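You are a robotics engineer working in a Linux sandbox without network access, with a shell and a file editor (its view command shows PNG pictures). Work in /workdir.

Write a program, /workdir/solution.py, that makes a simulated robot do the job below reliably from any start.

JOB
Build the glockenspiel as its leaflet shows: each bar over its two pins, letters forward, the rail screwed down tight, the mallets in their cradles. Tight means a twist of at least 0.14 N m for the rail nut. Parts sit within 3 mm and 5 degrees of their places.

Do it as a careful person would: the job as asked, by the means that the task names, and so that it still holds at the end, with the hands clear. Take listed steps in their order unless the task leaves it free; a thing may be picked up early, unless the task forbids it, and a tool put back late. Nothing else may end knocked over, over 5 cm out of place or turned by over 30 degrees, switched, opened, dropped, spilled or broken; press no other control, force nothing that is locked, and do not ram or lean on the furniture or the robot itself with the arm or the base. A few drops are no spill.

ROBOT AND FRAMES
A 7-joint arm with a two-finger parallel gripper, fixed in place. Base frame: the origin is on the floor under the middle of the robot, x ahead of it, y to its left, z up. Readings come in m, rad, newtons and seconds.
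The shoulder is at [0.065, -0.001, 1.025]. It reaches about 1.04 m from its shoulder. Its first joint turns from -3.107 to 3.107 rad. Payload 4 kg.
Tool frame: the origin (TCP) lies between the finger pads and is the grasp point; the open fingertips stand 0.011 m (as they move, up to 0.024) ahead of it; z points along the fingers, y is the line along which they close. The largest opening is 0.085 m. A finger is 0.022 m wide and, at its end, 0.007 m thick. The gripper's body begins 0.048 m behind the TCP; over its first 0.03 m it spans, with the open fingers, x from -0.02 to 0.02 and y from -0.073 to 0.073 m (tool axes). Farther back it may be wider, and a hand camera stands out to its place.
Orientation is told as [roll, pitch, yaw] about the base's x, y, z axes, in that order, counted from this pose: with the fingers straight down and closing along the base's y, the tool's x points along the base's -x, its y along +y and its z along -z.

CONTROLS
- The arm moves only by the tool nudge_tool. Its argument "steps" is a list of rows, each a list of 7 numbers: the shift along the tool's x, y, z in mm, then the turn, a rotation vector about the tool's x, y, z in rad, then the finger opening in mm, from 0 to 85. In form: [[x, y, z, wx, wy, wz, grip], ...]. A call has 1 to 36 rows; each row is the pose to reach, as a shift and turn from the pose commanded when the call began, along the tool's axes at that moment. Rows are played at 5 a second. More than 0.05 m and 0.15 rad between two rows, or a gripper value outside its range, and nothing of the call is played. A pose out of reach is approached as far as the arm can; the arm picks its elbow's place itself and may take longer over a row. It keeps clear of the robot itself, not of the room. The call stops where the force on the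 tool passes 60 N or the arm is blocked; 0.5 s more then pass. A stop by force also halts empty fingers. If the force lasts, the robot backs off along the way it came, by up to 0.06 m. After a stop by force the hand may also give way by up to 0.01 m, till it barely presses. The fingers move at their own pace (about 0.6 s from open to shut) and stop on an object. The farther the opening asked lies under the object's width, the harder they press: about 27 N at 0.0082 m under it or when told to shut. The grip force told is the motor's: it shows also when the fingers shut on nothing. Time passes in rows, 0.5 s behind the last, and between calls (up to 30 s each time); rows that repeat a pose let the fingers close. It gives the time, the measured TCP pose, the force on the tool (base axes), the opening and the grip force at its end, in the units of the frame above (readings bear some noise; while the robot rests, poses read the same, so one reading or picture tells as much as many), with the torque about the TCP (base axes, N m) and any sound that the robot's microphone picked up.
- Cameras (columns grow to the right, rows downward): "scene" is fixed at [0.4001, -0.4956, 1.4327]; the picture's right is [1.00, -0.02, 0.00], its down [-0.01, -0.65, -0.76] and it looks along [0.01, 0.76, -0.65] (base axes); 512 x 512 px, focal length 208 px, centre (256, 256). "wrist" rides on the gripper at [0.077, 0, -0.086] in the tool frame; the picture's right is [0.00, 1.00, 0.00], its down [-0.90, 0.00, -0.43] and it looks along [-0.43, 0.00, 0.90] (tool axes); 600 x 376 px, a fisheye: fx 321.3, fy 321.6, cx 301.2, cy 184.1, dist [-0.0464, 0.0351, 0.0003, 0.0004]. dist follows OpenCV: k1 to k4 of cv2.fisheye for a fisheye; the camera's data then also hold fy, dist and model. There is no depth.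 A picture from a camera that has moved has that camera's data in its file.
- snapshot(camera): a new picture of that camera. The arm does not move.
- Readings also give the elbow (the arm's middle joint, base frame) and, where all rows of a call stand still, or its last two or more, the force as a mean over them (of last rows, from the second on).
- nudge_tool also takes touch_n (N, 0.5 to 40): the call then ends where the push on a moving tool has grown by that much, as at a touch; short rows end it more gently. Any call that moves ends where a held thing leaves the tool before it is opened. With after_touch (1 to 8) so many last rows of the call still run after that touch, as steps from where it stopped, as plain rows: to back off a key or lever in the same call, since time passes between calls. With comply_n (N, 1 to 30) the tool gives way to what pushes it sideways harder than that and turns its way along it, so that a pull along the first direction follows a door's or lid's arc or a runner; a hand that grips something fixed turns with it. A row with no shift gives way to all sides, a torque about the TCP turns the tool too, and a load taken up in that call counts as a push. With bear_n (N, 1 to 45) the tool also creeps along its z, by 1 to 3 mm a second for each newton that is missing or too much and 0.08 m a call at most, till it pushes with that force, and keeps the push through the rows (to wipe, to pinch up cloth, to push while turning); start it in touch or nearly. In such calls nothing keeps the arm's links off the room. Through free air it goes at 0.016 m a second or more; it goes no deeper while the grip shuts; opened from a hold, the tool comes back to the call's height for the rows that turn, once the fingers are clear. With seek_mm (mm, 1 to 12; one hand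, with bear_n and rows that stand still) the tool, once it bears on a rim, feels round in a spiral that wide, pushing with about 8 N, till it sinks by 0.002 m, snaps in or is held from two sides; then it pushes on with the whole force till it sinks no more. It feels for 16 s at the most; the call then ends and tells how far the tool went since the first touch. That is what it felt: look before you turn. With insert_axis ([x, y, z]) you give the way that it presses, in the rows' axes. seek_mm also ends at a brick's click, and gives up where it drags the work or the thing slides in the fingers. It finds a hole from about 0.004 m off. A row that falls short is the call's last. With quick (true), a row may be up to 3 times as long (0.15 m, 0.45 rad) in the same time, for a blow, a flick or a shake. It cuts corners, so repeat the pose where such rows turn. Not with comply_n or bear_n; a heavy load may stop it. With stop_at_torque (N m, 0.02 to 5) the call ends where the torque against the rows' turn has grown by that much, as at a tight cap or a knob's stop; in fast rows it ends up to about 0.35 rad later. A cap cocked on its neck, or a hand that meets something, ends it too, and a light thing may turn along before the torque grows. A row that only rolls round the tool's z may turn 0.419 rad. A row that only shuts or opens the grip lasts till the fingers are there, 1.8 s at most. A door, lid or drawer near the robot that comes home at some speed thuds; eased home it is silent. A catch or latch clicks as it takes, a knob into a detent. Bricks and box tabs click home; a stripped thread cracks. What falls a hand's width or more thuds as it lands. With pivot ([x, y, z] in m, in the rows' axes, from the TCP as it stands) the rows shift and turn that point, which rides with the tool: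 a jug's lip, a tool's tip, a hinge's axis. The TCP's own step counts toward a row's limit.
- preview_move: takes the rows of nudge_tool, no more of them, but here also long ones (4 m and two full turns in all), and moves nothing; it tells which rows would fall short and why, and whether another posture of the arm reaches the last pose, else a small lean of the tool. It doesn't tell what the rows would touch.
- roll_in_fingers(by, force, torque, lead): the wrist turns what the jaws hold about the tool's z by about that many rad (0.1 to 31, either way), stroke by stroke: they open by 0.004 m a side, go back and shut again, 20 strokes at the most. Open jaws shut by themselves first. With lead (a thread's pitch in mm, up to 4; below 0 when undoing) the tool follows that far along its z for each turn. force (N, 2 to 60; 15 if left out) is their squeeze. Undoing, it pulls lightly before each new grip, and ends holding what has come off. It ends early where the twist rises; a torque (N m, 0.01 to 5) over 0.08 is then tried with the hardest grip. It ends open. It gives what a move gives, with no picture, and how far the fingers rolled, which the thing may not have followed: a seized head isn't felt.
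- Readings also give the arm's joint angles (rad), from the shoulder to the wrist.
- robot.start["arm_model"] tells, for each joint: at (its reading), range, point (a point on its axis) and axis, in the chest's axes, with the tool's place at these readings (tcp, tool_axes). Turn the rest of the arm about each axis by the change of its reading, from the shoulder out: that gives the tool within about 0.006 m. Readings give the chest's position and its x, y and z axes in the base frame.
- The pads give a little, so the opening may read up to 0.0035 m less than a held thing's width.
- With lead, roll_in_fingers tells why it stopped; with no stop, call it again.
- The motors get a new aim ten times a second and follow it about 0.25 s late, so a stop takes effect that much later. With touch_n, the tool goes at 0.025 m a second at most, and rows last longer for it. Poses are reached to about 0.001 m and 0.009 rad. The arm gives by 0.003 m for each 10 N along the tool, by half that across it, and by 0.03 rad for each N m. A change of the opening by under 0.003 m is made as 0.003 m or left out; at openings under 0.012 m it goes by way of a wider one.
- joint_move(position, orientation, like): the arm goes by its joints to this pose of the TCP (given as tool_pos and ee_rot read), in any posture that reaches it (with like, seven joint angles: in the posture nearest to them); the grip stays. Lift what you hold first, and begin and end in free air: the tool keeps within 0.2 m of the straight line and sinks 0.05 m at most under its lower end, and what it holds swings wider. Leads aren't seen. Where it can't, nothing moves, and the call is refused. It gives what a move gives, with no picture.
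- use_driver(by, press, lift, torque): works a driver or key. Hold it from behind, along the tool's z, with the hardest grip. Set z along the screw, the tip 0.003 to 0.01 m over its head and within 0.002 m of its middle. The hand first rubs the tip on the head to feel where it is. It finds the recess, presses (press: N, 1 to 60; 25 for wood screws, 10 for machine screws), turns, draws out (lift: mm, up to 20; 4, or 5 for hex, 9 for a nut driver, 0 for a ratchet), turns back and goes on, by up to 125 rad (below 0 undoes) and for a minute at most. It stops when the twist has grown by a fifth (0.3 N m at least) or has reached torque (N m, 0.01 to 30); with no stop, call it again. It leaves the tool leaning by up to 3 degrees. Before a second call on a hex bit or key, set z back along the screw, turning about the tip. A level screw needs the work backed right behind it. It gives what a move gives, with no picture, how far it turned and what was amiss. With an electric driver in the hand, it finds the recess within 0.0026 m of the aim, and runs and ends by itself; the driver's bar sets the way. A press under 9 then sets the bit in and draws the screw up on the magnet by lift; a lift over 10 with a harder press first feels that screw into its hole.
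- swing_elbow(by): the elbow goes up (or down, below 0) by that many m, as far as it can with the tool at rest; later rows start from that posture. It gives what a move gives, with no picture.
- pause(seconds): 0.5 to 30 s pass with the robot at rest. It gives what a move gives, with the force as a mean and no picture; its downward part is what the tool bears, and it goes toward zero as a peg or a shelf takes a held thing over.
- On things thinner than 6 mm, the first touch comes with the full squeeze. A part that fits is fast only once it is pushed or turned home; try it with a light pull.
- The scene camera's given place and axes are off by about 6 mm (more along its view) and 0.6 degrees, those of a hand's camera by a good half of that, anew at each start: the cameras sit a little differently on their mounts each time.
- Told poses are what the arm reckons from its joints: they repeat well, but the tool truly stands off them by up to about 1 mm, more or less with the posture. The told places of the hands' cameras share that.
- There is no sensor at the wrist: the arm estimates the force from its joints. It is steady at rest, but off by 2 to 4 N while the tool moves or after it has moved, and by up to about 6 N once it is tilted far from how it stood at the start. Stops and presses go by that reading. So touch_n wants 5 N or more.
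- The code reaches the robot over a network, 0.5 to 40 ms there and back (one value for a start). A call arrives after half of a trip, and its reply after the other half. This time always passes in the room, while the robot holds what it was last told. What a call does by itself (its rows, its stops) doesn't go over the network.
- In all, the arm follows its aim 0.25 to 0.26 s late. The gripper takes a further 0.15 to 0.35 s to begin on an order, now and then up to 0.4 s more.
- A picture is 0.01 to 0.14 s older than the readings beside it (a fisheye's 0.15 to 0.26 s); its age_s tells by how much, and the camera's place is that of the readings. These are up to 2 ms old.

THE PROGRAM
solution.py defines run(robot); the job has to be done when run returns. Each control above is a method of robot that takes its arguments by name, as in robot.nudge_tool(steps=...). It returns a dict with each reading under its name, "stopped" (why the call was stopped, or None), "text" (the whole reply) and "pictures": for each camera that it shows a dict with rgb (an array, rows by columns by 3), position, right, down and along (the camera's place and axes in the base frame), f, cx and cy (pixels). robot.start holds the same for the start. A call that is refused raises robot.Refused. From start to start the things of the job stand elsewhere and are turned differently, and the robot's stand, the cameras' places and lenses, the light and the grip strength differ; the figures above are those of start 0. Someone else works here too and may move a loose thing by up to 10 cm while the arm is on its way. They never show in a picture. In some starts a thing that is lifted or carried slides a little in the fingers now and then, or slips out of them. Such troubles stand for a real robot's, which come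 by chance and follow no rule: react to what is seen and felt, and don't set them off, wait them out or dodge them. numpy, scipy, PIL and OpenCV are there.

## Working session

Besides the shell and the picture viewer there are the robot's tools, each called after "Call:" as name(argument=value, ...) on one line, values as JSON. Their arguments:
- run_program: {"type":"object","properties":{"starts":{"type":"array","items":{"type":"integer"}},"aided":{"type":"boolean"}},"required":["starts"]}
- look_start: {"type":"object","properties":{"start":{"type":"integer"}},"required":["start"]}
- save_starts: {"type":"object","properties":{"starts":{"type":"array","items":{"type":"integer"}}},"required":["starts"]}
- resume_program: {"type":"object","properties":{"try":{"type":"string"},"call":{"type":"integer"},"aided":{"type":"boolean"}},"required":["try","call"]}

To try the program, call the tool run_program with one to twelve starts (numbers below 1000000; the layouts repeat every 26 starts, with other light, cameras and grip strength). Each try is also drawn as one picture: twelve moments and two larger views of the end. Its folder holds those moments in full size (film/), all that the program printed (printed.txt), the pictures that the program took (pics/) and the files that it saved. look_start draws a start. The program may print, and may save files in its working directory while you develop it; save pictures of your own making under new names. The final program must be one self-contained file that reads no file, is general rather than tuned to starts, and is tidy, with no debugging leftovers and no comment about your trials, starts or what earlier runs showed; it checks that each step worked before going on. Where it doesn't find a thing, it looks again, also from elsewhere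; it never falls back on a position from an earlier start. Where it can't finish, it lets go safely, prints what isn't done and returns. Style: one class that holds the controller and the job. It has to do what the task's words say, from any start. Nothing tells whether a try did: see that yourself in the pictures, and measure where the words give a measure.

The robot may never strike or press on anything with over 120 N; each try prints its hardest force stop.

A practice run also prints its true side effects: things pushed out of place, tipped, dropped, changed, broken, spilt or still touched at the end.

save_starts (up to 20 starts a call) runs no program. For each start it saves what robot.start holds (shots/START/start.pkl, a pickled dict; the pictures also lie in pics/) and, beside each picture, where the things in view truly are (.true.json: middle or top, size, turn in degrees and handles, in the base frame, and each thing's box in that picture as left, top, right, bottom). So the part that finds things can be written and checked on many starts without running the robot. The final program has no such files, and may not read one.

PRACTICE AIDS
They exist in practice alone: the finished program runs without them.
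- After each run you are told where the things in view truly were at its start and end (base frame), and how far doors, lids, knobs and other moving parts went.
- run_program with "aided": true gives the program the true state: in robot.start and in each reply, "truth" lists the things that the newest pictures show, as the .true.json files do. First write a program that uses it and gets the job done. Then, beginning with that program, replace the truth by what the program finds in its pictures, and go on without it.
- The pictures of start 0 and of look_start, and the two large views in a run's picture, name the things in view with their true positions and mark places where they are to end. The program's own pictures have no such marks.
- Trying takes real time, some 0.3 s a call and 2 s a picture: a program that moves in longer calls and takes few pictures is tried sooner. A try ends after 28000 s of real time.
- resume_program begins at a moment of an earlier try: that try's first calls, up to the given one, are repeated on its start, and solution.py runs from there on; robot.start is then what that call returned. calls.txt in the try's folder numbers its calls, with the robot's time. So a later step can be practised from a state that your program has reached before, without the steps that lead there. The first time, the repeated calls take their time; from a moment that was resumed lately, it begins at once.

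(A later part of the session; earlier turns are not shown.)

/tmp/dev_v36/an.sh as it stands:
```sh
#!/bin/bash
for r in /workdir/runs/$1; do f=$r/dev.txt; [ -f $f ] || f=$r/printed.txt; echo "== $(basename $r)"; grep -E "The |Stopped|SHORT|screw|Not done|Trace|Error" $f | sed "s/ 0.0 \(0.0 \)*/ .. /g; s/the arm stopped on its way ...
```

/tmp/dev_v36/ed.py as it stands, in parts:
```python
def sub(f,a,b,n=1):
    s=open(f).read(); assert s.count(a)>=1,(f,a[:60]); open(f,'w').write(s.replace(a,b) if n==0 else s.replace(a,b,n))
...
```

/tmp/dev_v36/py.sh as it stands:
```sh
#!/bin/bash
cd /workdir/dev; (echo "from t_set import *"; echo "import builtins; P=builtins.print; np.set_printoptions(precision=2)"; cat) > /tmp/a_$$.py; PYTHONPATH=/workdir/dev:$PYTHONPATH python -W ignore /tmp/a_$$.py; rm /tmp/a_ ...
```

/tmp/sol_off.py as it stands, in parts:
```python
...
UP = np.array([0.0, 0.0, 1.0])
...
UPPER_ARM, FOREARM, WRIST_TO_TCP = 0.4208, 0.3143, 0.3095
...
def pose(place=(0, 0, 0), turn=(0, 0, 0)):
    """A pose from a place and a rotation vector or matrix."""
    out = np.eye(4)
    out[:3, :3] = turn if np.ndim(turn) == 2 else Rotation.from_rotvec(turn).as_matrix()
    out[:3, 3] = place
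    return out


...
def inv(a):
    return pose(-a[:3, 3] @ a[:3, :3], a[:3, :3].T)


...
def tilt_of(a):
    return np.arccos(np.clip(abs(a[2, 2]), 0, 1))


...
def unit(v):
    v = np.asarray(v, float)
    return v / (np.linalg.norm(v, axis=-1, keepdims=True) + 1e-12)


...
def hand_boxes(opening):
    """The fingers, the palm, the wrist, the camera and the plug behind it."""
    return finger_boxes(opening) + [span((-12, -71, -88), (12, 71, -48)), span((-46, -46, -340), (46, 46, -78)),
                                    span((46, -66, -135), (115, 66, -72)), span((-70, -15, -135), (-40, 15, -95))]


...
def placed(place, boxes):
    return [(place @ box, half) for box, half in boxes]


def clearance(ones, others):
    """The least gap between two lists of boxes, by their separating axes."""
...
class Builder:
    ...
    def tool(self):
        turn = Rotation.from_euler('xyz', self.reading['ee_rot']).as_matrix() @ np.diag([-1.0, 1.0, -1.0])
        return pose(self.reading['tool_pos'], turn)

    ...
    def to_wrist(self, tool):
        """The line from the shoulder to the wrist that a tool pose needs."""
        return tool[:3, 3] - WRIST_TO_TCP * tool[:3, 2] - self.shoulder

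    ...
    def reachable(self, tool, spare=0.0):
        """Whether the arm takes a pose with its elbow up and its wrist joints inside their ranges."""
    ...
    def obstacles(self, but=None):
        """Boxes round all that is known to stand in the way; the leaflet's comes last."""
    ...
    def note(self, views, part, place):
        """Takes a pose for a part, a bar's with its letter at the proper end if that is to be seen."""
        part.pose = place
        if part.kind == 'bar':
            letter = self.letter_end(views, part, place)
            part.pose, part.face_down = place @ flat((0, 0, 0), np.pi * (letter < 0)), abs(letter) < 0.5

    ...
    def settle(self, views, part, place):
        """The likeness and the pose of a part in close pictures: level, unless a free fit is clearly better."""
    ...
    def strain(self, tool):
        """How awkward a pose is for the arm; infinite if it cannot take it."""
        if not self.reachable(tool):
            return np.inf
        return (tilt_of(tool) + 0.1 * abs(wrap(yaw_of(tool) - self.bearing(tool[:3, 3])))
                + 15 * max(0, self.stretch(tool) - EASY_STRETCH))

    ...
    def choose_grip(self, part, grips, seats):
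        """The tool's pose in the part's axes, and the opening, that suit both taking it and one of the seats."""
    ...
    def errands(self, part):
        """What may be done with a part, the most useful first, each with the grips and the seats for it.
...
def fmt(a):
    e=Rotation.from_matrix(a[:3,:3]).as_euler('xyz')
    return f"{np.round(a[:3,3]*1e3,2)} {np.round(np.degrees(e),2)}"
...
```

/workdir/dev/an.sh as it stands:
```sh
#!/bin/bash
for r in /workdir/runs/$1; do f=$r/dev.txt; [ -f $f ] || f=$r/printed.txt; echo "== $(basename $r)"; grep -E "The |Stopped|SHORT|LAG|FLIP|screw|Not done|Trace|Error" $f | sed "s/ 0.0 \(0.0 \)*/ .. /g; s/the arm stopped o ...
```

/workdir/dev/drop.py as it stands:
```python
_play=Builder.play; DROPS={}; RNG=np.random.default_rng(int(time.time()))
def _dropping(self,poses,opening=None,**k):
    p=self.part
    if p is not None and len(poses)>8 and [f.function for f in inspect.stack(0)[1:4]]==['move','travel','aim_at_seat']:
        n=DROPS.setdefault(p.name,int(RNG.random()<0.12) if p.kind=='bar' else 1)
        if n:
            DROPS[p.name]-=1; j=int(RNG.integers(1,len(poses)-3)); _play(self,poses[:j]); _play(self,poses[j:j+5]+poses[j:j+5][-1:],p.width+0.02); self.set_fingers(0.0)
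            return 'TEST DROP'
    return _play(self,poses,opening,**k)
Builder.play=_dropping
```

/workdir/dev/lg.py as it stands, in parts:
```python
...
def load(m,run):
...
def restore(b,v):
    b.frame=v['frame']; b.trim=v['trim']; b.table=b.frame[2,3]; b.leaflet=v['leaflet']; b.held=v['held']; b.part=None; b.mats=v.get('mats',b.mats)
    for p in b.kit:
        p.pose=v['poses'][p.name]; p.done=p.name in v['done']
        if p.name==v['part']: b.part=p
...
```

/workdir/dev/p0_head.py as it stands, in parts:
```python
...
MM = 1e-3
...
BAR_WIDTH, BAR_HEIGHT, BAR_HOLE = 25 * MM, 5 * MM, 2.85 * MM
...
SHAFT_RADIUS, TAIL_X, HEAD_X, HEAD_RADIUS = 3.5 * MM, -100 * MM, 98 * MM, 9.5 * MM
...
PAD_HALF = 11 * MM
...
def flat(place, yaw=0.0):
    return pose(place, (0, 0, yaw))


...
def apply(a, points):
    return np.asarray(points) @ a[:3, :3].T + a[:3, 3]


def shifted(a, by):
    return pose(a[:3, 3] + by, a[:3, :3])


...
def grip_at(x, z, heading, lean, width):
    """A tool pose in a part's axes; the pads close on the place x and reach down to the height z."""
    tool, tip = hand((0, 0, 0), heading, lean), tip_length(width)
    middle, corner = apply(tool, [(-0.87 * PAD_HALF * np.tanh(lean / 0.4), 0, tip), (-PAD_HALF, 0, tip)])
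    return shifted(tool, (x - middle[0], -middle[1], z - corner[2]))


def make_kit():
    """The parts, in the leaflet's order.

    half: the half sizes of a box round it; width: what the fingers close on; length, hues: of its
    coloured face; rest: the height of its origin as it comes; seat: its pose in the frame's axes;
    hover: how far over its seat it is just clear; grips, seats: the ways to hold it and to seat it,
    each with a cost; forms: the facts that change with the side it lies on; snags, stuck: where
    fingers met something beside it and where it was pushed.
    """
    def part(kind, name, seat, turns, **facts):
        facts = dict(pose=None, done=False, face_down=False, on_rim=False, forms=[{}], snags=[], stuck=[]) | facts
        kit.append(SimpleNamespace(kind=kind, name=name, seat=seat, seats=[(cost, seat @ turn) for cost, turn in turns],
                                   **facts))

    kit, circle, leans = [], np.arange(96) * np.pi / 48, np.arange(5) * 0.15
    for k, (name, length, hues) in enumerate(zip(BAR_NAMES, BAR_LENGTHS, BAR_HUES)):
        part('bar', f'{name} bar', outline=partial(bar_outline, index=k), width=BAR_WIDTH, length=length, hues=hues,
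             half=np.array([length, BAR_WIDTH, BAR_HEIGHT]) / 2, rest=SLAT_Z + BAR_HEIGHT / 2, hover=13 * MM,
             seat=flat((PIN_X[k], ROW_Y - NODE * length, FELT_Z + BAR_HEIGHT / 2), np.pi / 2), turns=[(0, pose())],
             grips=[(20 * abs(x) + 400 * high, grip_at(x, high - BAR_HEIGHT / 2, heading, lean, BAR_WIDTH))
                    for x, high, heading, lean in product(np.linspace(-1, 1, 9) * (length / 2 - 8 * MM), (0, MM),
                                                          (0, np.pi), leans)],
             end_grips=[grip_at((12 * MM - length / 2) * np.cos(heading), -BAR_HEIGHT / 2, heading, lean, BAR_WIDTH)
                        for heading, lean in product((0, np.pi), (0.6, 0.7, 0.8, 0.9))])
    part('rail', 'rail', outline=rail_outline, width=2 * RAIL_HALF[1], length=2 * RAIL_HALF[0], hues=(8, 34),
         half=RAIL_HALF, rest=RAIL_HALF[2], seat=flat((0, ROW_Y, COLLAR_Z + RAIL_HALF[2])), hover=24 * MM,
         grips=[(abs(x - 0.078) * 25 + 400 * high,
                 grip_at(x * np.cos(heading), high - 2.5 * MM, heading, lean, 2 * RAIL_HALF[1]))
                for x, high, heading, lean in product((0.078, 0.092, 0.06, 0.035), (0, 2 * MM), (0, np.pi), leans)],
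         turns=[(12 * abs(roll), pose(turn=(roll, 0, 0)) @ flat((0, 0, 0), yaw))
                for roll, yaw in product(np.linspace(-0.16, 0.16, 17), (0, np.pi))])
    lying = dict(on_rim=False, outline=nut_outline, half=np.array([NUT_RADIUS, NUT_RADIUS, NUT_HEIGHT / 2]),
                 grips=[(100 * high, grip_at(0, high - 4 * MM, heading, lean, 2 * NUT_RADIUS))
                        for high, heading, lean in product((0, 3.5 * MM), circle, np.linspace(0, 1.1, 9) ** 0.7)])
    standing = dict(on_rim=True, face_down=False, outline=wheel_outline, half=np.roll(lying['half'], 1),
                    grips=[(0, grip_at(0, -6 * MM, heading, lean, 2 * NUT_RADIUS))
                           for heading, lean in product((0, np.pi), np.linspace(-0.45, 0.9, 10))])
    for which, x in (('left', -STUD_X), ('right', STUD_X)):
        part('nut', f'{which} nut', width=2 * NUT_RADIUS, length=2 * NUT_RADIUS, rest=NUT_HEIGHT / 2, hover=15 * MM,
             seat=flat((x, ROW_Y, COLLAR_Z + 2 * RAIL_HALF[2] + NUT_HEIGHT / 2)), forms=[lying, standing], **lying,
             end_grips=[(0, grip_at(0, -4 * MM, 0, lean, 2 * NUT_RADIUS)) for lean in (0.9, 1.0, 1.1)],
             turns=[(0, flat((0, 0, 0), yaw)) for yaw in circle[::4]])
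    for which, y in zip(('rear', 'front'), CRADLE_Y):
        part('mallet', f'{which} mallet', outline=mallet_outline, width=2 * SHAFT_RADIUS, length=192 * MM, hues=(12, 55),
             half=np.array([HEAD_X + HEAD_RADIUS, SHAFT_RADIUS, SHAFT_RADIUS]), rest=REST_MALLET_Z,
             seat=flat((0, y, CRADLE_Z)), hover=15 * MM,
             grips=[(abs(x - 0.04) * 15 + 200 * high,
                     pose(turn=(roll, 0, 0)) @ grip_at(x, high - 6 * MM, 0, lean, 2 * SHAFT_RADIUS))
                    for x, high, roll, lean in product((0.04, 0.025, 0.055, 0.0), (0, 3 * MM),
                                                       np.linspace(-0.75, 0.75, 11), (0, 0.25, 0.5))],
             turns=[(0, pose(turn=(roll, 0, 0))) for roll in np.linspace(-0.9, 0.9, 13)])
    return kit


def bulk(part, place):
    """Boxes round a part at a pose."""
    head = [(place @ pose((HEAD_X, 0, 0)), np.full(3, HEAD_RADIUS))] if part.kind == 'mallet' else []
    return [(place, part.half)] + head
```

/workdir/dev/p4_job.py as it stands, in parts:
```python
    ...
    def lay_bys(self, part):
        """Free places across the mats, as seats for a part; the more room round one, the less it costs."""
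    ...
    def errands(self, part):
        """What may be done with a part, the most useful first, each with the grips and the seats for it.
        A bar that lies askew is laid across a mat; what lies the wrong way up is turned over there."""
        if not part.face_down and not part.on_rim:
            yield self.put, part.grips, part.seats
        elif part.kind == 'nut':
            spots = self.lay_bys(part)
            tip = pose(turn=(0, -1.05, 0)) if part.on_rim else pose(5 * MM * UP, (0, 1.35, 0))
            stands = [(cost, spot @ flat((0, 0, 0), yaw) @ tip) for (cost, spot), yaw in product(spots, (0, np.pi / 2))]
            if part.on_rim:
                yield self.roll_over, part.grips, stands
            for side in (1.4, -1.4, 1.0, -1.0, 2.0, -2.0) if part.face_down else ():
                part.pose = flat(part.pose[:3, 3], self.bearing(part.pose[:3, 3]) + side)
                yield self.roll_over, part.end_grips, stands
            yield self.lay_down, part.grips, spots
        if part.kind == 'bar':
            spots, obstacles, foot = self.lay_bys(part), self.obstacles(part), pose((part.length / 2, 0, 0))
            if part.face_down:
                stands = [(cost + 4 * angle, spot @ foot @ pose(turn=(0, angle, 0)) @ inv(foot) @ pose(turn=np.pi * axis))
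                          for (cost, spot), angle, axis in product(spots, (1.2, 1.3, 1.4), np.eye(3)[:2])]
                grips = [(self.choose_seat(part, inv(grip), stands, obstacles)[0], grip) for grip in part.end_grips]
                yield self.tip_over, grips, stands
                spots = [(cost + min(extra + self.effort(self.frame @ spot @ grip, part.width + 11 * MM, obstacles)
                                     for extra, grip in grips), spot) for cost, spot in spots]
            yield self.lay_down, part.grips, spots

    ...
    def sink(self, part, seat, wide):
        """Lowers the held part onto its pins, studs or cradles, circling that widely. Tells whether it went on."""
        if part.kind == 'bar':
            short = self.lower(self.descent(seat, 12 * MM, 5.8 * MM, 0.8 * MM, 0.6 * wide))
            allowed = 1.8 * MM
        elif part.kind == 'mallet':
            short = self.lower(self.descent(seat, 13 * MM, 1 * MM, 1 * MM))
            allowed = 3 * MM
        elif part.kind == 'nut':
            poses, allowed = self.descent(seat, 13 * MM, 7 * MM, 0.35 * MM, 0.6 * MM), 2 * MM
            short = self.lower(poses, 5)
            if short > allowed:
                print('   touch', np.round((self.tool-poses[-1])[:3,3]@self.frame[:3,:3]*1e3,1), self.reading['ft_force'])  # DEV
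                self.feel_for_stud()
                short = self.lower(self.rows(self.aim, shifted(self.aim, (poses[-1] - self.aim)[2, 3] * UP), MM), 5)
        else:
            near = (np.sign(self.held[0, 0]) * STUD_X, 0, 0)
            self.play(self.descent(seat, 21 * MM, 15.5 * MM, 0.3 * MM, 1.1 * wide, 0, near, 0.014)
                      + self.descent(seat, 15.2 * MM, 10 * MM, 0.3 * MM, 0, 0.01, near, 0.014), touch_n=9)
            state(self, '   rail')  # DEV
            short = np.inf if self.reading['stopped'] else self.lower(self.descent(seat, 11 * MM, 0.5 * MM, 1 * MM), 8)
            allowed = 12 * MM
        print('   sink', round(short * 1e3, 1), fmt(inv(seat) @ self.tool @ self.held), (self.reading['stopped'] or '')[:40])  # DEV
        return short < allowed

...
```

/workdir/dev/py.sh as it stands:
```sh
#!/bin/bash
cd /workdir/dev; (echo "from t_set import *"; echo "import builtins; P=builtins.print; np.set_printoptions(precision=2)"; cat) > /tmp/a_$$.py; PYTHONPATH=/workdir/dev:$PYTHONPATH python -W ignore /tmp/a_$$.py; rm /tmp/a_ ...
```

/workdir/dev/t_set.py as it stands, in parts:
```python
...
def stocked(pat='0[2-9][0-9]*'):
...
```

```bash
cd /workdir/dev; cat lg.py; ./py.sh <<'E'
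b,L=load(m,'046_start51'); restore(b,L[65]); dry(b)
p=b.kit[5]; p.pose=L[65]['poses'][p.name]
P(fmt(inv(b.frame)@p.pose))
V=L[62:65]
mark,pl=b.settle(V,p,L[62]['poses'][p.name]); P(mark,fmt(inv(b.frame)@pl)); b.note(V,p,pl); P(p.face_down, fmt(inv(b.frame)@p.pose))
obs=b.obstacles(p)
for extra,g in p.grips[::3]:
    t=p.pose@g
    bx=placed(t,hand_boxes(p.width+0.005))
    r=[clearance(bx,[o]) for o in obs]
    P(np.round(g[:3,3]*1e3),round(tilt_of(t),2),round(b.strain(t),1),np.argmin(r),round(min(r)*1e3,1))
P(len(obs))
E
```

```text
import pickle,glob,hashlib,cv2,numpy as np,sys,os
from off import module,Dummy
def load(m,run):
    run=glob.glob('/workdir/runs/'+run)[0]; L=pickle.load(open(run+'/log.pkl','rb')); s=int(run.split('start')[-1])
    if not os.path.exists(run+'/md5.pkl'):
        pickle.dump({hashlib.md5(np.ascontiguousarray(cv2.imread(f)[...,::-1]).tobytes()).hexdigest():f for f in glob.glob(run+'/pics/*wrist.png')},open(run+'/md5.pkl','wb'))
    H=pickle.load(open(run+'/md5.pkl','rb'))
    class V(dict):
        def __missing__(self,k):
            if k=='image': self[k]=cv2.imread(H[self['md5']])[...,::-1].astype(np.float32)*np.float32(self.get('balance',1)); return self[k]
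            if k=='grain': self[k]=np.median(np.linalg.norm(cv2.Laplacian(self['image'],-1),axis=2)); return self[k]
            raise KeyError(k)
    r=Dummy(); r.start=pickle.load(open(f'/workdir/shots/{s%26}/start.pkl','rb')); b=m.Builder(r)
    v0=[v for v in L if v['tags'][0]=='approach'][:1]
    if v0 and 'mats' not in v0[0]: restore(b,v0[0]); b.mats=b.find_mats()
    return b,[V(v) for v in L]
def restore(b,v):
    b.frame=v['frame']; b.trim=v['trim']; b.table=b.frame[2,3]; b.leaflet=v['leaflet']; b.held=v['held']; b.part=None; b.mats=v.get('mats',b.mats)
    for p in b.kit:
        p.pose=v['poses'][p.name]; p.done=p.name in v['done']
        if p.name==v['part']: b.part=p
def mod(): return module(['p0_head.py','p1_motion.py','p2_find.py','p3_cal.py','p4_job.py','dbg.py'])
if __name__=='__main__':
    from vm import tile
    m=mod(); b,L=load(m,sys.argv[1]); sc=float(sys.argv[2]); cols=int(sys.argv[3])
    ims=[]
    for i in map(int,sys.argv[4:]):
        im=cv2.resize((255*(L[i]['image'][...,::-1]/255)**0.7).astype(np.uint8),None,fx=sc,fy=sc,interpolation=cv2.INTER_AREA)
        cv2.putText(im,f"{i} {L[i]['tags'][0]}",(5,15),0,0.5,(0,255,255)); ims.append(im)
    cv2.imwrite('/workdir/v/a.png',tile(ims,cols))
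[-88.05 -88.54  23.35] [ -4.25 -20.48 100.51]
0.9299939840318349 [-106.31  -92.2    23.35] [ -4.25 -20.48 100.51]
False [-106.31  -92.2    23.35] [ -4.25 -20.48 100.51]
[-50.   0.  22.] 0.36 inf 0 1.6
[-53.   0.  24.] 0.81 inf 0 4.3
[-50.  -0.  23.] 0.22 inf 0 3.5
[-43.  -0.  24.] 0.25 inf 8 3.6
[-51.   0.  25.] 0.66 inf 0 4.7
[-50.   0.  23.] 0.36 inf 0 2.5
[-46.  -0.  25.] 0.11 inf 8 3.6
[-38.   0.  23.] 0.51 inf 25 6.3
[-44.   0.  24.] 0.96 inf 0 9.0
[-36.  -0.  24.] 0.09 inf 25 10.0
[-37.   0.  23.] 0.36 inf 25 4.7
[-41.   0.  25.] 0.81 inf 30 8.8
[-37.  -0.  24.] 0.22 inf 25 7.8
[-31.  -0.  25.] 0.25 inf 0 11.4
[-26.   0.  24.] 0.66 inf 30 -0.4
[-25.   0.  22.] 0.36 inf 30 1.7
[-21.  -0.  24.] 0.11 inf 25 3.0
[-25.   0.  24.] 0.51 inf 30 0.5
[-31.   0.  25.] 0.96 inf 30 2.2
[-24.  -0.  25.] 0.09 inf 25 4.3
[-12.   0.  22.] 0.36 inf 30 -3.8
[-16.   0.  24.] 0.81 inf 30 -3.7
[-12.  -0.  23.] 0.22 inf 30 -3.7
[-6. -0. 24.] 0.25 inf 30 -3.6
[-14.   0.  25.] 0.66 inf 30 -3.6
[-12.   0.  23.] 0.36 inf 30 -3.7
[-9. -0. 25.] 0.11 inf 30 -3.5
[-0.  0. 23.] 0.51 inf 30 -2.3
[-7.  0. 24.] 0.96 inf 30 -2.3
[ 1. -0. 24.] 0.09 inf 30 -3.3
[ 0.  0. 23.] 0.36 inf 30 -2.6
[-4.  0. 25.] 0.81 inf 30 -2.0
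[ 0. -0. 24.] 0.22 inf 30 -3.1
[ 7. -0. 25.] 0.25 inf 30 -2.6
[11.  0. 24.] 0.66 inf 30 0.3
[12.  0. 22.] 0.36 inf 30 -0.5
[16. -0. 24.] 0.11 inf 30 0.6
[12.  0. 24.] 0.51 inf 30 -0.0
[ 6.  0. 25.] 0.96 inf 30 0.6
[14. -0. 25.] 0.09 inf 30 0.1
[25.  0. 22.] 0.36 inf 30 1.6
[21.  0. 24.] 0.81 inf 30 3.3
[25. -0. 23.] 0.22 inf 30 1.8
[31. -0. 24.] 0.25 inf 30 5.0
[24.  0. 25.] 0.66 inf 30 3.6
[25.  0. 23.] 0.36 inf 30 1.6
[28. -0. 25.] 0.11 inf 30 6.2
[37.  0. 23.] 0.51 inf 1 2.6
[31.  0. 24.] 0.96 inf 1 4.8
[39. -0. 24.] 0.09 inf 1 0.9
[37.  0. 23.] 0.36 inf 1 1.7
[34.  0. 25.] 0.81 inf 1 5.2
[38. -0. 24.] 0.22 inf 1 1.9
[44. -0. 25.] 0.25 inf 1 3.7
[48.  0. 24.] 0.66 inf 1 1.2
[50.  0. 22.] 0.36 inf 1 0.7
[53. -0. 24.] 0.11 inf 1 3.9
[50.  0. 24.] 0.51 inf 1 1.7
[43.  0. 25.] 0.96 inf 1 3.0
[51. -0. 25.] 0.09 inf 1 4.9
33
```

```bash
cd /workdir/dev; ./py.sh <<'E'
b,L=load(m,'046_start51'); restore(b,L[65]); dry(b)
p=b.kit[5]
V=L[62:65]
mark,pl=b.settle(V,p,L[62]['poses'][p.name]); b.note(V,p,pl)
P(b.shoulder, fmt(b.frame), fmt(p.pose))
def info(tool):
    stretch, ahead = b.stretch(tool), unit(b.to_wrist(tool))
    side = unit(np.cross(UP, ahead))
    bend = np.arccos(min(1, (FOREARM ** 2 + stretch ** 2 - UPPER_ARM ** 2) / (2 * FOREARM * stretch)))
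    hinge = np.cross(np.cos(bend) * ahead + np.sin(bend) * np.cross(side, ahead), tool[:3, 2])
    return np.round([stretch,hinge@side,-unit(hinge) @ tool[:3, 1]],2)
for extra,g in p.grips[40:60]:
    t=p.pose@g
    P(np.round(g[:3,3]*1e3),round(tilt_of(t),2),np.round(t[:3,2],2),info(t),b.reachable(t))
P(p.pose, np.linalg.det(p.pose))
E
```

```text
[0.06 0.   1.02] [560.93 362.97 725.52] [  0.     0.   -46.78] [420.95 377.3  748.87] [ -4.25 -20.48  53.73]
[-25.   0.  22.] 0.36 [ 0.27  0.24 -0.93] [ 0.38 -0.01 -0.25] False
[-25.   0.  23.] 0.51 [ 0.35  0.35 -0.87] [ 0.34 -0.32 -0.99] False
[-26.   0.  24.] 0.66 [ 0.42  0.45 -0.79] [ 0.3  -0.61 -0.99] False
[-28.   0.  24.] 0.81 [ 0.48  0.54 -0.69] [ 0.27 -0.86 -0.99] False
[-31.   0.  24.] 0.96 [ 0.53  0.62 -0.57] [ 0.25 -0.98 -0.99] False
[-25.   0.  22.] 0.36 [ 0.27  0.24 -0.93] [ 0.38 -0.01  0.25] False
[-25.  -0.  23.] 0.22 [ 0.18  0.12 -0.98] [ 0.43  0.27 -1.  ] False
[-24.  -0.  24.] 0.09 [ 0.09  0.   -1.  ] [ 0.47  0.52 -1.  ] False
[-21.  -0.  24.] 0.11 [-0.   -0.11 -0.99] [ 0.52  0.72 -1.  ] False
[-18.  -0.  24.] 0.25 [-0.09 -0.23 -0.97] [ 0.57  0.87 -1.  ] False
[-25.   0.  23.] 0.36 [ 0.27  0.24 -0.93] [ 0.38 -0.01 -0.2 ] False
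[-25.   0.  24.] 0.51 [ 0.35  0.35 -0.87] [ 0.34 -0.31 -0.99] False
[-26.   0.  25.] 0.66 [ 0.42  0.45 -0.79] [ 0.3  -0.61 -0.99] False
[-28.   0.  25.] 0.81 [ 0.48  0.54 -0.69] [ 0.27 -0.86 -0.99] False
[-31.   0.  25.] 0.96 [ 0.53  0.62 -0.57] [ 0.25 -0.98 -0.99] False
[-25.   0.  23.] 0.36 [ 0.27  0.24 -0.93] [ 0.38 -0.01  0.2 ] False
[-25.  -0.  24.] 0.22 [ 0.18  0.12 -0.98] [ 0.43  0.27 -1.  ] False
[-24.  -0.  25.] 0.09 [ 0.09  0.   -1.  ] [ 0.47  0.52 -1.  ] False
[-21.  -0.  25.] 0.11 [-0.   -0.11 -0.99] [ 0.52  0.72 -1.  ] False
[-18.  -0.  25.] 0.25 [-0.09 -0.23 -0.97] [ 0.57  0.87 -1.  ] False
[[ 0.55 -0.79 -0.27  0.42]
 [ 0.76  0.61 -0.24  0.38]
 [ 0.35 -0.07  0.93  0.75]
 [ 0.    0.    0.    1.  ]] 1.000000000000001
```

```bash
cd /workdir/dev; mkdir -p old/v48; cp p?_*.py old/v48/; cat ed.py; python - <<'E'
from ed import *
sub('p0_head.py',"""    middle, corner = apply(tool, [(-0.87 * PAD_HALF * np.tanh(lean / 0.4), 0, tip), (-PAD_HALF, 0, tip)])
    return shifted(tool, (x - middle[0], -middle[1], z - corner[2]))""",
"""    middle = apply(tool, (-0.87 * PAD_HALF * np.tanh(lean / 0.4), 0, tip))
    lowest = apply(tool, [(-PAD_HALF, 0, tip), (PAD_HALF, 0, tip)])[:, 2].min()
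    return shifted(tool, (x - middle[0], -middle[1], z - lowest))""")
sub('p0_head.py',"np.arange(96) * np.pi / 48, np.arange(5) * 0.15","np.arange(96) * np.pi / 48, np.arange(-4, 5) * 0.15")
sub('p0_head.py',"grips=[(20 * abs(x) + 400 * high, grip_at(x, high - BAR_HEIGHT / 2, heading, lean, BAR_WIDTH))","grips=[(20 * abs(x) + 400 * high + (lean < 0), grip_at(x, high - BAR_HEIGHT / 2, heading, lean, BAR_WIDTH))")
sub('p0_head.py',"grips=[(abs(x - 0.078) * 25 + 400 * high,","grips=[(abs(x - 0.078) * 25 + 400 * high + (lean < 0),")
E
grep -n "standing = " -A3 p0_head.py
./py.sh <<'E'
b,L=load(m,'046_start51'); dry(b)
p=b.kit[5]
import time
for i in (62,66,102):
    restore(b,L[i]); V=L[i:i+3]
    mark,pl=b.settle(V,p,L[i]['poses'][p.name]); b.note(V,p,pl); P(mark,fmt(inv(b.frame)@p.pose))
    t=time.time()
    for errand,grips,seats in b.errands(p):
        way=b.choose_grip(p,grips,seats)
        P(errand.__name__, way and (fmt(way[0]),way[1]), time.time()-t)
E
```

```text
def sub(f,a,b,n=1):
    s=open(f).read(); assert s.count(a)>=1,(f,a[:60]); open(f,'w').write(s.replace(a,b) if n==0 else s.replace(a,b,n))
def between(f,a,b,new):
    s=open(f).read(); i=s.index(a); j=s.index(b,i) if b else len(s); open(f,'w').write(s[:i]+new+s[j:])
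375:    standing = dict(on_rim=True, face_down=False, outline=wheel_outline, half=np.roll(lying['half'], 1),
376-                    grips=[(0, grip_at(0, -6 * MM, heading, lean, 2 * NUT_RADIUS))
377-                           for heading, lean in product((0, np.pi), np.linspace(-0.45, 0.9, 10))])
378-    for which, x in (('left', -STUD_X), ('right', STUD_X)):
0.9299939840318349 [-106.31  -92.2    23.35] [ -4.25 -20.48 100.51]
put ('[-36.03   0.    23.87] [180.    17.19   0.  ]', 0.038000000000000006) 0.3137974739074707
lay_down ('[-23.57   0.    23.87] [180.    17.19   0.  ]', 0.038000000000000006) 1.0420236587524414
0.8389312480844326 [-91.26 -95.81  22.62] [ -0.76 -20.37  89.99]
put ('[-36.03   0.    23.87] [180.    17.19   0.  ]', 0.038000000000000006) 0.3124575614929199
lay_down ('[-23.57   0.    23.87] [180.    17.19   0.  ]', 0.038000000000000006) 0.9346349239349365
0.10779757542483073 [-91.71 -81.63  26.49] [ -0.88 -22.4   90.51]
put ('[-48.49   0.    23.87] [180.    17.19   0.  ]', 0.038000000000000006) 0.33763599395751953
lay_down ('[26.26  0.   23.87] [180.    17.19   0.  ]', 0.038000000000000006) 1.0160467624664307
```

```bash
cd /workdir/dev; python - <<'E'
from ed import *
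sub('p0_head.py',"""             end_grips=[grip_at((12 * MM - length / 2) * np.cos(heading), -BAR_HEIGHT / 2, heading, lean, BAR_WIDTH)
                        for heading, lean in product((0, np.pi), (0.6, 0.7, 0.8, 0.9))])""",
"""             turning=[(0, grip_at((12 * MM - length / 2) * np.cos(heading), -BAR_HEIGHT / 2, heading, lean, BAR_WIDTH))
                      for heading, lean in product((0, np.pi), (0.6, 0.7, 0.8, 0.9))])""")
sub('p0_head.py',"end_grips=[(0, grip_at(0, -4","turning=[(0, grip_at(0, -4")
sub('p0_head.py',"grips=[(abs(x - 0.04) * 15 + 200 * high,","grips=[(abs(x - 0.04) * 15 + 200 * high + (lean < 0),")
sub('p0_head.py',"""np.linspace(-0.75, 0.75, 11), (0, 0.25, 0.5))],
""","""np.linspace(-0.75, 0.75, 11), (-0.25, 0, 0.25, 0.5))],
             turning=[(abs(x - 0.04) * 15, grip_at(x, -5 * MM, np.pi, lean, 2 * SHAFT_RADIUS))
                      for x, lean in product((0.04, 0.06, 0.02), (-0.25, 0, 0.25, 0.5))],
""")
sub('p0_head.py',"""    each with a cost; forms:""","""    each with a cost; turning: the grips that turn it over or round; forms:""")
sub('p4_job.py',"part.end_grips, stands","part.turning, stands")
sub('p4_job.py',"for grip in part.end_grips]","for _, grip in part.turning]")
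sub('p4_job.py',"""        if part.kind == 'bar':
            spots, obstacles, foot""","""        if part.kind == 'mallet':
            yield self.lay_down, part.grips + part.turning, [(cost, spot) for cost, spot in self.lay_bys(part) if spot[0, 0] > 0]
        if part.kind == 'bar':
            spots, obstacles, foot""")
E
./py.sh <<'E'
import time
m.print=lambda *a:None
for run,b,L in list(stocked('046*'))[:3]:
    for q in b.kit[:11]: q.done=True
    p=b.kit[11]; out=run
    for xy in ((0,-0.16),(-0.2,-0.17),(0.22,-0.17)):
      out+=' |'
      for yaw in np.arange(12)*np.pi/6:
        p.pose=b.frame@flat((*xy,0.0065),yaw)@pose(turn=(0,-0.03,0))
        if clearance(bulk(p,shifted(p.pose,UP*0.003)),b.obstacles(p))<0: out+=' x'; continue
        for errand,grips,seats in b.errands(p):
            way=b.choose_grip(p,grips,seats)
            if way: break
        out+=' '+(errand.__name__[0] if way else 'NONE')
    P(out)
E
./mk.sh p4_job.py dbg.py drop.py
```

```text
046_start63 | p x x x x x p x x x x x | x x x x x x x p x p x x | x x x x x x x x x x p p
046_start51 | p x x x x x p x x x x x | x x x x x x x x x x x x | x x x x x x x x x x p p
046_start49 | p x x x x x p x x x x x | p x x x x x x p x x x x | x x x x x x x x x x p p
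```

```bash
cd /workdir/dev; ./py.sh <<'E'
import time
m.print=lambda *a:None
for run,b,L in list(stocked('046*'))[:4]:
    for q in b.kit[:11]: q.done=True
    p=b.kit[11]; out=run
    for at in (b.frame@pose((0,0,0.049)),b.mats[0]@pose((0,0.02,0.021)),b.mats[1]@pose((0,0.02,0.021))):
      out+=' |'
      for yaw in np.arange(12)*np.pi/6:
        p.pose=at@flat((0,0,0),yaw)@pose(turn=(0,-0.03,0))
        for errand,grips,seats in b.errands(p):
            way=b.choose_grip(p,grips,seats)
            if way: break
        out+=' '+(errand.__name__[0] if way else 'NONE')
    P(out)
E
```

```text
046_start63 | p p p p p p p p p p p p | p p p p p p p p p p p p | p p p p p p p p p p p p
046_start51 | p p p p p p p p p p p p | p p p p p p p p p p p p | p p p p p p p p p p p p
046_start49 | p p p p p p p p p p p p | p p p p p p p p p p p p | p p p p p p p p p p p p
046_start48 | p p p p p p p p p p p p | p p p p p p p p p p p p | p p p p p p p p p p p p
```

Call:
run_program(starts=[46,47,48,49,51,63], aided=true)

```text
start 46: the program ran to its end; ended at 1484 s after 894 calls; force stops 0; side effects: none; picture: runs/049_start46/film.png
truly, at the start (base frame, m): glockenspiel frame middle [0.557, 0.355, 0.756], turned -50.0 degrees; tone bar middle [0.289, 0.479, 0.742], turned -42.0 degrees; tone bar middle [0.774, 0.041, 0.742], turned -46.0 degrees; tone bar middle [0.665, 0.152, 0.742], turned -46.0 degrees; tone bar middle [0.212, 0.549, 0.742], turned -42.0 degrees; tone bar middle [0.701, 0.115, 0.742], turned -46.0 degrees; tone bar middle [0.328, 0.444, 0.742], turned -42.0 degrees; tone bar middle [0.738, 0.078, 0.742], turned -46.0 degrees; tone bar middle [0.251, 0.514, 0.742], turned -42.0 degrees; keeper rail middle [0.422,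 0.235, 0.729], turned -45.0 degrees; mallet middle [0.394, 0.627, 0.744], turned -42.0 degrees; mallet middle [0.851, 0.22, 0.744], turned -46.0 degrees; rail nut middle [0.529, 0.67, 0.731], turned -74.0 degrees; parts rest middle [0.31, 0.541, 0.738], turned -42.0 degrees; c six piano key middle [0.086, 0.747, 0.794], turned to -0.0 degrees (shut 0.0, open 3.0); b five piano key middle [0.064, 0.755, 0.794], turned to -0.0 degrees (shut 0.0, open 3.0)
truly, at the end (base frame, m): glockenspiel frame middle [0.556, 0.355, 0.756], turned -51.0 degrees; tone bar middle [0.508, 0.456, 0.759], turned -50.0 degrees; tone bar middle [0.529, 0.433, 0.759], turned -50.0 degrees; tone bar middle [0.551, 0.41, 0.759], turned -50.0 degrees; tone bar middle [0.571, 0.387, 0.759], turned -51.0 degrees; tone bar middle [0.591, 0.365, 0.759], turned -51.0 degrees; tone bar middle [0.613, 0.342, 0.759], turned -50.0 degrees; tone bar middle [0.634, 0.32, 0.759], turned -51.0 degrees; tone bar middle [0.654, 0.295, 0.759], turned -51.0 degrees; keeper rail middle [0.609, 0.397, 0.772], turned -51.0 degrees; mallet middle [0.488, 0.294, 0.751], turned -51.0 degrees; mallet middle [0.508, 0.311, 0.751], turned -51.0 degrees; rail nut middle [0.516, 0.511, 0.782], turned -90.0 degrees; rail nut middle [0.701, 0.285, 0.782], turned -5.0 degrees; parts rest middle [0.311, 0.541, 0.738], turned -42.0 degrees; parts rest middle [0.763, 0.139, 0.738], turned -45.0 degrees
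truly, parts that move: c six piano key turns from 0 (shut) to 3 (open) degrees: -0 at the start, -0 to -0 on the way, -0 at the end; b five piano key turns from 0 (shut) to 3 (open) degrees: -0 at the start, -0 to -0 on the way, -0 at the end
left []

start 47: the program ran to its end; ended at 2377 s after 1565 calls; force stops 0; side effects: none; picture: runs/049_start47/film.png
truly, at the start (base frame, m): glockenspiel frame middle [0.563, 0.285, 0.756], turned -42.0 degrees; tone bar middle [0.306, 0.444, 0.742], turned -44.0 degrees; tone bar middle [0.833, -0.012, 0.742], turned -46.0 degrees; tone bar middle [0.725, 0.099, 0.742], turned -46.0 degrees; tone bar middle [0.232, 0.517, 0.742], turned -44.0 degrees; tone bar middle [0.761, 0.062, 0.742], turned -46.0 degrees; tone bar middle [0.344, 0.408, 0.742], turned -44.0 degrees; tone bar middle [0.797, 0.025, 0.742], turned -46.0 degrees; tone bar middle [0.269, 0.481, 0.742], turned -44.0 degrees; keeper rail middle [0.473, 0.147, 0.729], turned -44.0 degrees; mallet middle [0.416, 0.589, 0.744], turned -44.0 degrees; mallet middle [0.911, 0.167, 0.744], turned -46.0 degrees; rail nut middle [0.436, 0.436, 0.731], turned -13.0 degrees; rail nut middle [0.794, 0.261, 0.731], turned -153.0 degrees
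truly, at the end (base frame, m): glockenspiel frame middle [0.562, 0.286, 0.756], turned -42.0 degrees; tone bar middle [0.499, 0.379, 0.759], turned -42.0 degrees; tone bar middle [0.524, 0.36, 0.759], turned -42.0 degrees; tone bar middle [0.549, 0.34, 0.759], turned -42.0 degrees; tone bar middle [0.572, 0.321, 0.759], turned -42.0 degrees; tone bar middle [0.597, 0.301, 0.759], turned -42.0 degrees; tone bar middle [0.621, 0.282, 0.759], turned -42.0 degrees; tone bar middle [0.645, 0.263, 0.759], turned -42.0 degrees; tone bar middle [0.668, 0.242, 0.759], turned -42.0 degrees; keeper rail middle [0.607, 0.336, 0.772], turned 138.0 degrees; mallet middle [0.5, 0.22, 0.751], turned -42.0 degrees; mallet middle [0.52, 0.235, 0.751], turned -42.0 degrees; rail nut middle [0.716, 0.238, 0.782], turned 141.0 degrees; glockenspiel leaflet middle [0.749, 0.483, 0.858], turned -45.0 degrees; parts rest middle [0.823, 0.086, 0.738], turned -46.0 degrees; parts rest middle [0.33, 0.506, 0.738], turned -44.0 degrees
truly, parts that move: c six piano key turns from 0 (shut) to 3 (open) degrees: -0 at the start, -0 to -0 on the way, -0 at the end; a sharp five piano key turns from 0 (shut) to 3 (open) degrees: -0 at the start, -0 to -0 on the way, -0 at the end; b five piano key turns from 0 (shut) to 3 (open) degrees: -0 at the start, -0 to -0 on the way, -0 at the end
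left ['front mallet']

start 48: the program ran to its end; ended at 1296 s after 780 calls; force stops 0; side effects: none; picture: runs/049_start48/film.png
truly, at the start (base frame, m): glockenspiel frame middle [0.564, 0.282, 0.756], turned -47.0 degrees; tone bar middle [0.283, 0.404, 0.742], turned -44.0 degrees; tone bar middle [0.775, -0.049, 0.742], turned -39.0 degrees; tone bar middle [0.653, 0.049, 0.742], turned -39.0 degrees; tone bar middle [0.208, 0.476, 0.742], turned -44.0 degrees; tone bar middle [0.694, 0.016, 0.742], turned -39.0 degrees; tone bar middle [0.32, 0.368, 0.742], turned -44.0 degrees; tone bar middle [0.734, -0.017, 0.742], turned -39.0 degrees; tone bar middle [0.246, 0.44, 0.742], turned -44.0 degrees; keeper rail middle [0.434, 0.191, 0.729], turned -49.0 degrees; mallet middle [0.393, 0.549, 0.744], turned -44.0 degrees; mallet middle [0.83, 0.138, 0.744], turned -39.0 degrees; rail nut middle [0.495, 0.639, 0.731], turned -30.0 degrees; parts rest middle [0.306, 0.465, 0.738], turned -44.0 degrees; glockenspiel leaflet middle [0.78, 0.419, 0.858], turned -46.0 degrees
truly, at the end (base frame, m): glockenspiel frame middle [0.563, 0.282, 0.756], turned -47.0 degrees; tone bar middle [0.509, 0.379, 0.759], turned -48.0 degrees; tone bar middle [0.532, 0.358, 0.759], turned -47.0 degrees; tone bar middle [0.555, 0.337, 0.759], turned -48.0 degrees; tone bar middle [0.576, 0.316, 0.759], turned -48.0 degrees; tone bar middle [0.599, 0.293, 0.759], turned -47.0 degrees; tone bar middle [0.621, 0.273, 0.759], turned -48.0 degrees; tone bar middle [0.644, 0.25, 0.759], turned -47.0 degrees; tone bar middle [0.665, 0.228, 0.759], turned -47.0 degrees; keeper rail middle [0.613, 0.328, 0.772], turned 133.0 degrees; mallet middle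 [0.499, 0.218, 0.751], turned -48.0 degrees; mallet middle [0.518, 0.235, 0.751], turned -47.0 degrees; rail nut middle [0.514, 0.435, 0.782], turned -87.0 degrees; rail nut middle [0.712, 0.22, 0.782], turned -102.0 degrees; parts rest middle [0.306, 0.465, 0.738], turned -44.0 degrees; parts rest middle [0.752, 0.047, 0.738], turned -39.0 degrees
truly, parts that move: a sharp five piano key turns from 0 (shut) to 3 (open) degrees: -0 at the start, -0 to -0 on the way, -0 at the end; b five piano key turns from 0 (shut) to 3 (open) degrees: -0 at the start, -0 to -0 on the way, -0 at the end; c six piano key turns from 0 (shut) to 3 (open) degrees: -0 at the start, -0 to -0 on the way, -0 at the end; g sharp five piano key turns from 0 (shut) to 3 (open) degrees: -0 at the start, -0 to -0 on the way, -0 at the end
left []

start 49: the program ran to its end; ended at 488 s after 271 calls; force stops 0; side effects: none; picture: runs/049_start49/film.png
truly, at the start (base frame, m): glockenspiel frame middle [0.551, 0.361, 0.756], turned -40.0 degrees; tone bar middle [0.292, 0.482, 0.742], turned -44.0 degrees; tone bar middle [0.795, 0.031, 0.742], turned -41.0 degrees; tone bar middle [0.677, 0.133, 0.742], turned -41.0 degrees; tone bar middle [0.217, 0.554, 0.742], turned -44.0 degrees; tone bar middle [0.717, 0.099, 0.742], turned -41.0 degrees; tone bar middle [0.329, 0.446, 0.742], turned -44.0 degrees; tone bar middle [0.756, 0.065, 0.742], turned -41.0 degrees; tone bar middle [0.255, 0.518, 0.742], turned -44.0 degrees; keeper rail middle [0.424, 0.242, 0.729], turned -48.0 degrees; mallet middle [0.402, 0.627, 0.744], turned -44.0 degrees; mallet middle [0.857, 0.216, 0.744], turned -41.0 degrees; rail nut middle [0.335, 0.621, 0.736], turned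 72.0 degrees; rail nut middle [0.959, 0.361, 0.731], turned 34.0 degrees; parts rest middle [0.775, 0.127, 0.738], turned -41.0 degrees; glockenspiel leaflet middle [0.717, 0.572, 0.858], turned -43.0 degrees
truly, at the end (base frame, m): glockenspiel frame middle [0.551, 0.361, 0.756], turned -40.0 degrees; tone bar middle [0.485, 0.451, 0.759], turned -40.0 degrees; tone bar middle [0.51, 0.433, 0.759], turned -41.0 degrees; tone bar middle [0.535, 0.414, 0.759], turned -40.0 degrees; tone bar middle [0.559, 0.394, 0.759], turned -40.0 degrees; tone bar middle [0.584, 0.377, 0.759], turned -41.0 degrees; tone bar middle [0.609, 0.358, 0.759], turned -40.0 degrees; tone bar middle [0.634, 0.339, 0.759], turned -40.0 degrees; tone bar middle [0.659, 0.32, 0.759], turned -40.0 degrees; keeper rail middle [0.556, 0.354, 0.77], turned 114.0 degrees; mallet middle [0.402, 0.627, 0.744], turned -44.0 degrees; mallet middle [0.857, 0.216, 0.744], turned -41.0 degrees; rail nut middle [0.335, 0.621, 0.736], turned 72.0 degrees; rail nut middle [0.959, 0.361, 0.731], turned 34.0 degrees; glockenspiel leaflet middle [0.717, 0.572, 0.858], turned -43.0 degrees; parts rest middle [0.315, 0.543, 0.738], turned -44.0 degrees
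truly, parts that move: c six piano key turns from 0 (shut) to 3 (open) degrees: -0 at the start, -0 to -0 on the way, -0 at the end; a sharp five piano key turns from 0 (shut) to 3 (open) degrees: -0 at the start, -0 to -0 on the way, -0 at the end; b five piano key turns from 0 (shut) to 3 (open) degrees: -0 at the start, -0 to -0 on the way, -0 at the end
left ['rail', 'left nut', 'right nut', 'rear mallet', 'front mallet']

start 51: the program ran to its end; ended at 472 s after 275 calls; force stops 0; side effects: none; picture: runs/049_start51/film.png
truly, at the start (base frame, m): glockenspiel frame middle [0.561, 0.363, 0.756], turned -47.0 degrees; tone bar middle [0.281, 0.48, 0.742], turned -48.0 degrees; tone bar middle [0.79, 0.035, 0.742], turned -34.0 degrees; tone bar middle [0.661, 0.122, 0.742], turned -34.0 degrees; tone bar middle [0.211, 0.558, 0.742], turned -48.0 degrees; tone bar middle [0.704, 0.093, 0.742], turned -34.0 degrees; tone bar middle [0.316, 0.442, 0.742], turned -48.0 degrees; tone bar middle [0.747, 0.064, 0.742], turned -34.0 degrees; tone bar middle [0.246, 0.519, 0.742], turned -48.0 degrees; keeper rail middle [0.434, 0.268, 0.729], turned -38.0 degrees; mallet middle [0.4, 0.618, 0.744], turned -48.0 degrees; mallet middle [0.829, 0.226, 0.744], turned -34.0 degrees; rail nut middle [0.312, 0.615, 0.736], turned 21.0 degrees; rail nut middle [0.89, 0.294, 0.731], turned 89.0 degrees; parts rest middle [0.308, 0.54, 0.738], turned -48.0 degrees; glockenspiel leaflet middle [0.753, 0.533, 0.858], turned -45.0 degrees
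truly, at the end (base frame, m): glockenspiel frame middle [0.561, 0.363, 0.756], turned -47.0 degrees; tone bar middle [0.506, 0.46, 0.759], turned -47.0 degrees; tone bar middle [0.528, 0.439, 0.759], turned -47.0 degrees; tone bar middle [0.552, 0.418, 0.759], turned -47.0 degrees; tone bar middle [0.574, 0.397, 0.759], turned -46.0 degrees; tone bar middle [0.597, 0.375, 0.759], turned -47.0 degrees; tone bar middle [0.619, 0.354, 0.759], turned -46.0 degrees; tone bar middle [0.641, 0.332, 0.759], turned -47.0 degrees; tone bar middle [0.663, 0.311, 0.759], turned -47.0 degrees; keeper rail middle [0.463, 0.288, 0.754], turned 46.0 degrees; mallet middle [0.4, 0.618, 0.744], turned -48.0 degrees; mallet middle [0.829, 0.226, 0.744], turned -34.0 degrees; rail nut middle [0.312, 0.615, 0.736], turned 21.0 degrees; rail nut middle [0.89, 0.294, 0.731], turned 89.0 degrees; parts rest middle [0.308, 0.54, 0.738], turned -48.0 degrees; glockenspiel leaflet middle [0.753, 0.533, 0.858], turned -45.0 degrees
truly, parts that move: c six piano key turns from 0 (shut) to 3 (open) degrees: -0 at the start, -0 to -0 on the way, -0 at the end; a sharp five piano key turns from 0 (shut) to 3 (open) degrees: -0 at the start, -0 to -0 on the way, -0 at the end; g sharp five piano key turns from 0 (shut) to 3 (open) degrees: -0 at the start, -0 to -0 on the way, -0 at the end; b five piano key turns from 0 (shut) to 3 (open) degrees: -0 at the start, -0 to -0 on the way, -0 at the end
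left ['rail', 'left nut', 'right nut', 'rear mallet', 'front mallet']

start 63: the program ran to its end; ended at 1369 s after 855 calls; force stops 0; side effects: none; picture: runs/049_start63/film.png
truly, at the start (base frame, m): glockenspiel frame middle [0.589, 0.305, 0.756], turned -47.0 degrees; tone bar middle [0.314, 0.43, 0.742], turned -45.0 degrees; tone bar middle [0.785, -0.053, 0.742], turned -46.0 degrees; tone bar middle [0.677, 0.059, 0.742], turned -46.0 degrees; tone bar middle [0.24, 0.503, 0.742], turned -45.0 degrees; tone bar middle [0.713, 0.022, 0.742], turned -46.0 degrees; tone bar middle [0.351, 0.393, 0.742], turned -45.0 degrees; tone bar middle [0.749, -0.015, 0.742], turned -46.0 degrees; tone bar middle [0.277, 0.467, 0.742], turned -45.0 degrees; keeper rail middle [0.487, 0.155, 0.729], turned -54.0 degrees; mallet middle [0.425, 0.574, 0.744], turned -45.0 degrees; mallet middle [0.863, 0.126, 0.744], turned -46.0 degrees; rail nut middle [0.18, 0.402, 0.731], turned 14.0 degrees; parts rest middle [0.338, 0.491, 0.738], turned -45.0 degrees; c six piano key middle [0.086, 0.676, 0.794], turned to -0.0 degrees (shut 0.0, open 3.0); b five piano key middle [0.064, 0.684, 0.794], turned to -0.0 degrees (shut 0.0, open 3.0)
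truly, at the end (base frame, m): glockenspiel frame middle [0.588, 0.305, 0.756], turned -47.0 degrees; tone bar middle [0.534, 0.403, 0.759], turned -47.0 degrees; tone bar middle [0.556, 0.381, 0.759], turned -47.0 degrees; tone bar middle [0.579, 0.36, 0.759], turned -47.0 degrees; tone bar middle [0.601, 0.338, 0.759], turned -47.0 degrees; tone bar middle [0.624, 0.317, 0.759], turned -47.0 degrees; tone bar middle [0.646, 0.296, 0.759], turned -47.0 degrees; tone bar middle [0.669, 0.274, 0.759], turned -48.0 degrees; tone bar middle [0.691, 0.252, 0.759], turned -47.0 degrees; keeper rail middle [0.637, 0.351, 0.772], turned 133.0 degrees; mallet middle [0.524, 0.241, 0.751], turned -47.0 degrees; mallet middle [0.543, 0.258, 0.751], turned -47.0 degrees; rail nut middle [0.539, 0.458, 0.782], turned -99.0 degrees; rail nut middle [0.737, 0.244, 0.782], turned 103.0 degrees; glockenspiel leaflet middle [0.757, 0.474, 0.858], turned -46.0 degrees; parts rest middle [0.338, 0.491, 0.738], turned -45.0 degrees
truly, parts that move: c six piano key turns from 0 (shut) to 3 (open) degrees: -0 at the start, -0 to -0 on the way, -0 at the end; b five piano key turns from 0 (shut) to 3 (open) degrees: -0 at the start, -0 to -0 on the way, -0 at the end; a sharp five piano key turns from 0 (shut) to 3 (open) degrees: -0 at the start, -0 to -0 on the way, -0 at the end; g sharp five piano key turns from 0 (shut) to 3 (open) degrees: -0 at the start, -0 to -0 on the way, -0 at the end
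left []
```

```bash
cd /workdir/dev; ./an.sh '049_*' 110 | grep -v screw
```

```text
== 049_start46
197|41 The purple bar: stopped in row 8: the held thing left the tool
297|59 The rail: TEST DROP.
398|75 The left nut: TEST DROP.
795|94 The right nut: TEST DROP.
902|114 The right nut: it slides over the thread this way up.
1347|138 The rear mallet: TEST DROP.
1430|151 The front mallet: TEST DROP.
1454|155 The front mallet: the fingers did not close on it.
1484|162 The glockenspiel is built.
== 049_start47
184|36 The teal bar: TEST DROP.
227|42 The teal bar: there was no room for the fingers.
229|42 LAG [0.0081 0.001 ] [ 0.29  1.04  0.18  0.87 -0.16  1.25  0.02]
230|42 SHORT [0.0082 0.001 ] [ 0.29  1.04  0.18  0.87 -0.16  1.25  0.02] 0.67 []
356|66 The rail: TEST DROP.
468|82 The left nut: TEST DROP.
843|101 The right nut: TEST DROP.
1222|117 The rear mallet: TEST DROP.
1315|130 The front mallet: TEST DROP.
1516|169 The front mallet: it does not go onto its place.
2374|379 Stopped: the front mallet could not be fitted.
2377|379 Not done: front mallet.
== 049_start48
259|52 The rail: TEST DROP.
388|71 The left nut: TEST DROP.
763|90 The right nut: TEST DROP.
1124|106 The rear mallet: TEST DROP.
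1215|119 The front mallet: TEST DROP.
1296|134 The glockenspiel is built.
== 049_start49
274|54 The rail: TEST DROP.
477|99 Stopped: the rail is not to be seen.
488|99 Not done: rail, left nut, right nut, rear mallet, front mallet.
== 049_start51
227|45 The pink bar: TEST DROP.
304|59 The rail: TEST DROP.
462|98 Stopped: the rail is not to be seen.
472|98 Not done: rail, left nut, right nut, rear mallet, front mallet.
== 049_start63
220|45 The pink bar: TEST DROP.
284|57 The pink bar: it is not where it was.
365|72 The rail: TEST DROP.
461|88 The left nut: TEST DROP.
854|107 The right nut: TEST DROP.
1249|123 The rear mallet: TEST DROP.
1311|133 The front mallet: TEST DROP.
1369|145 The glockenspiel is built.
```

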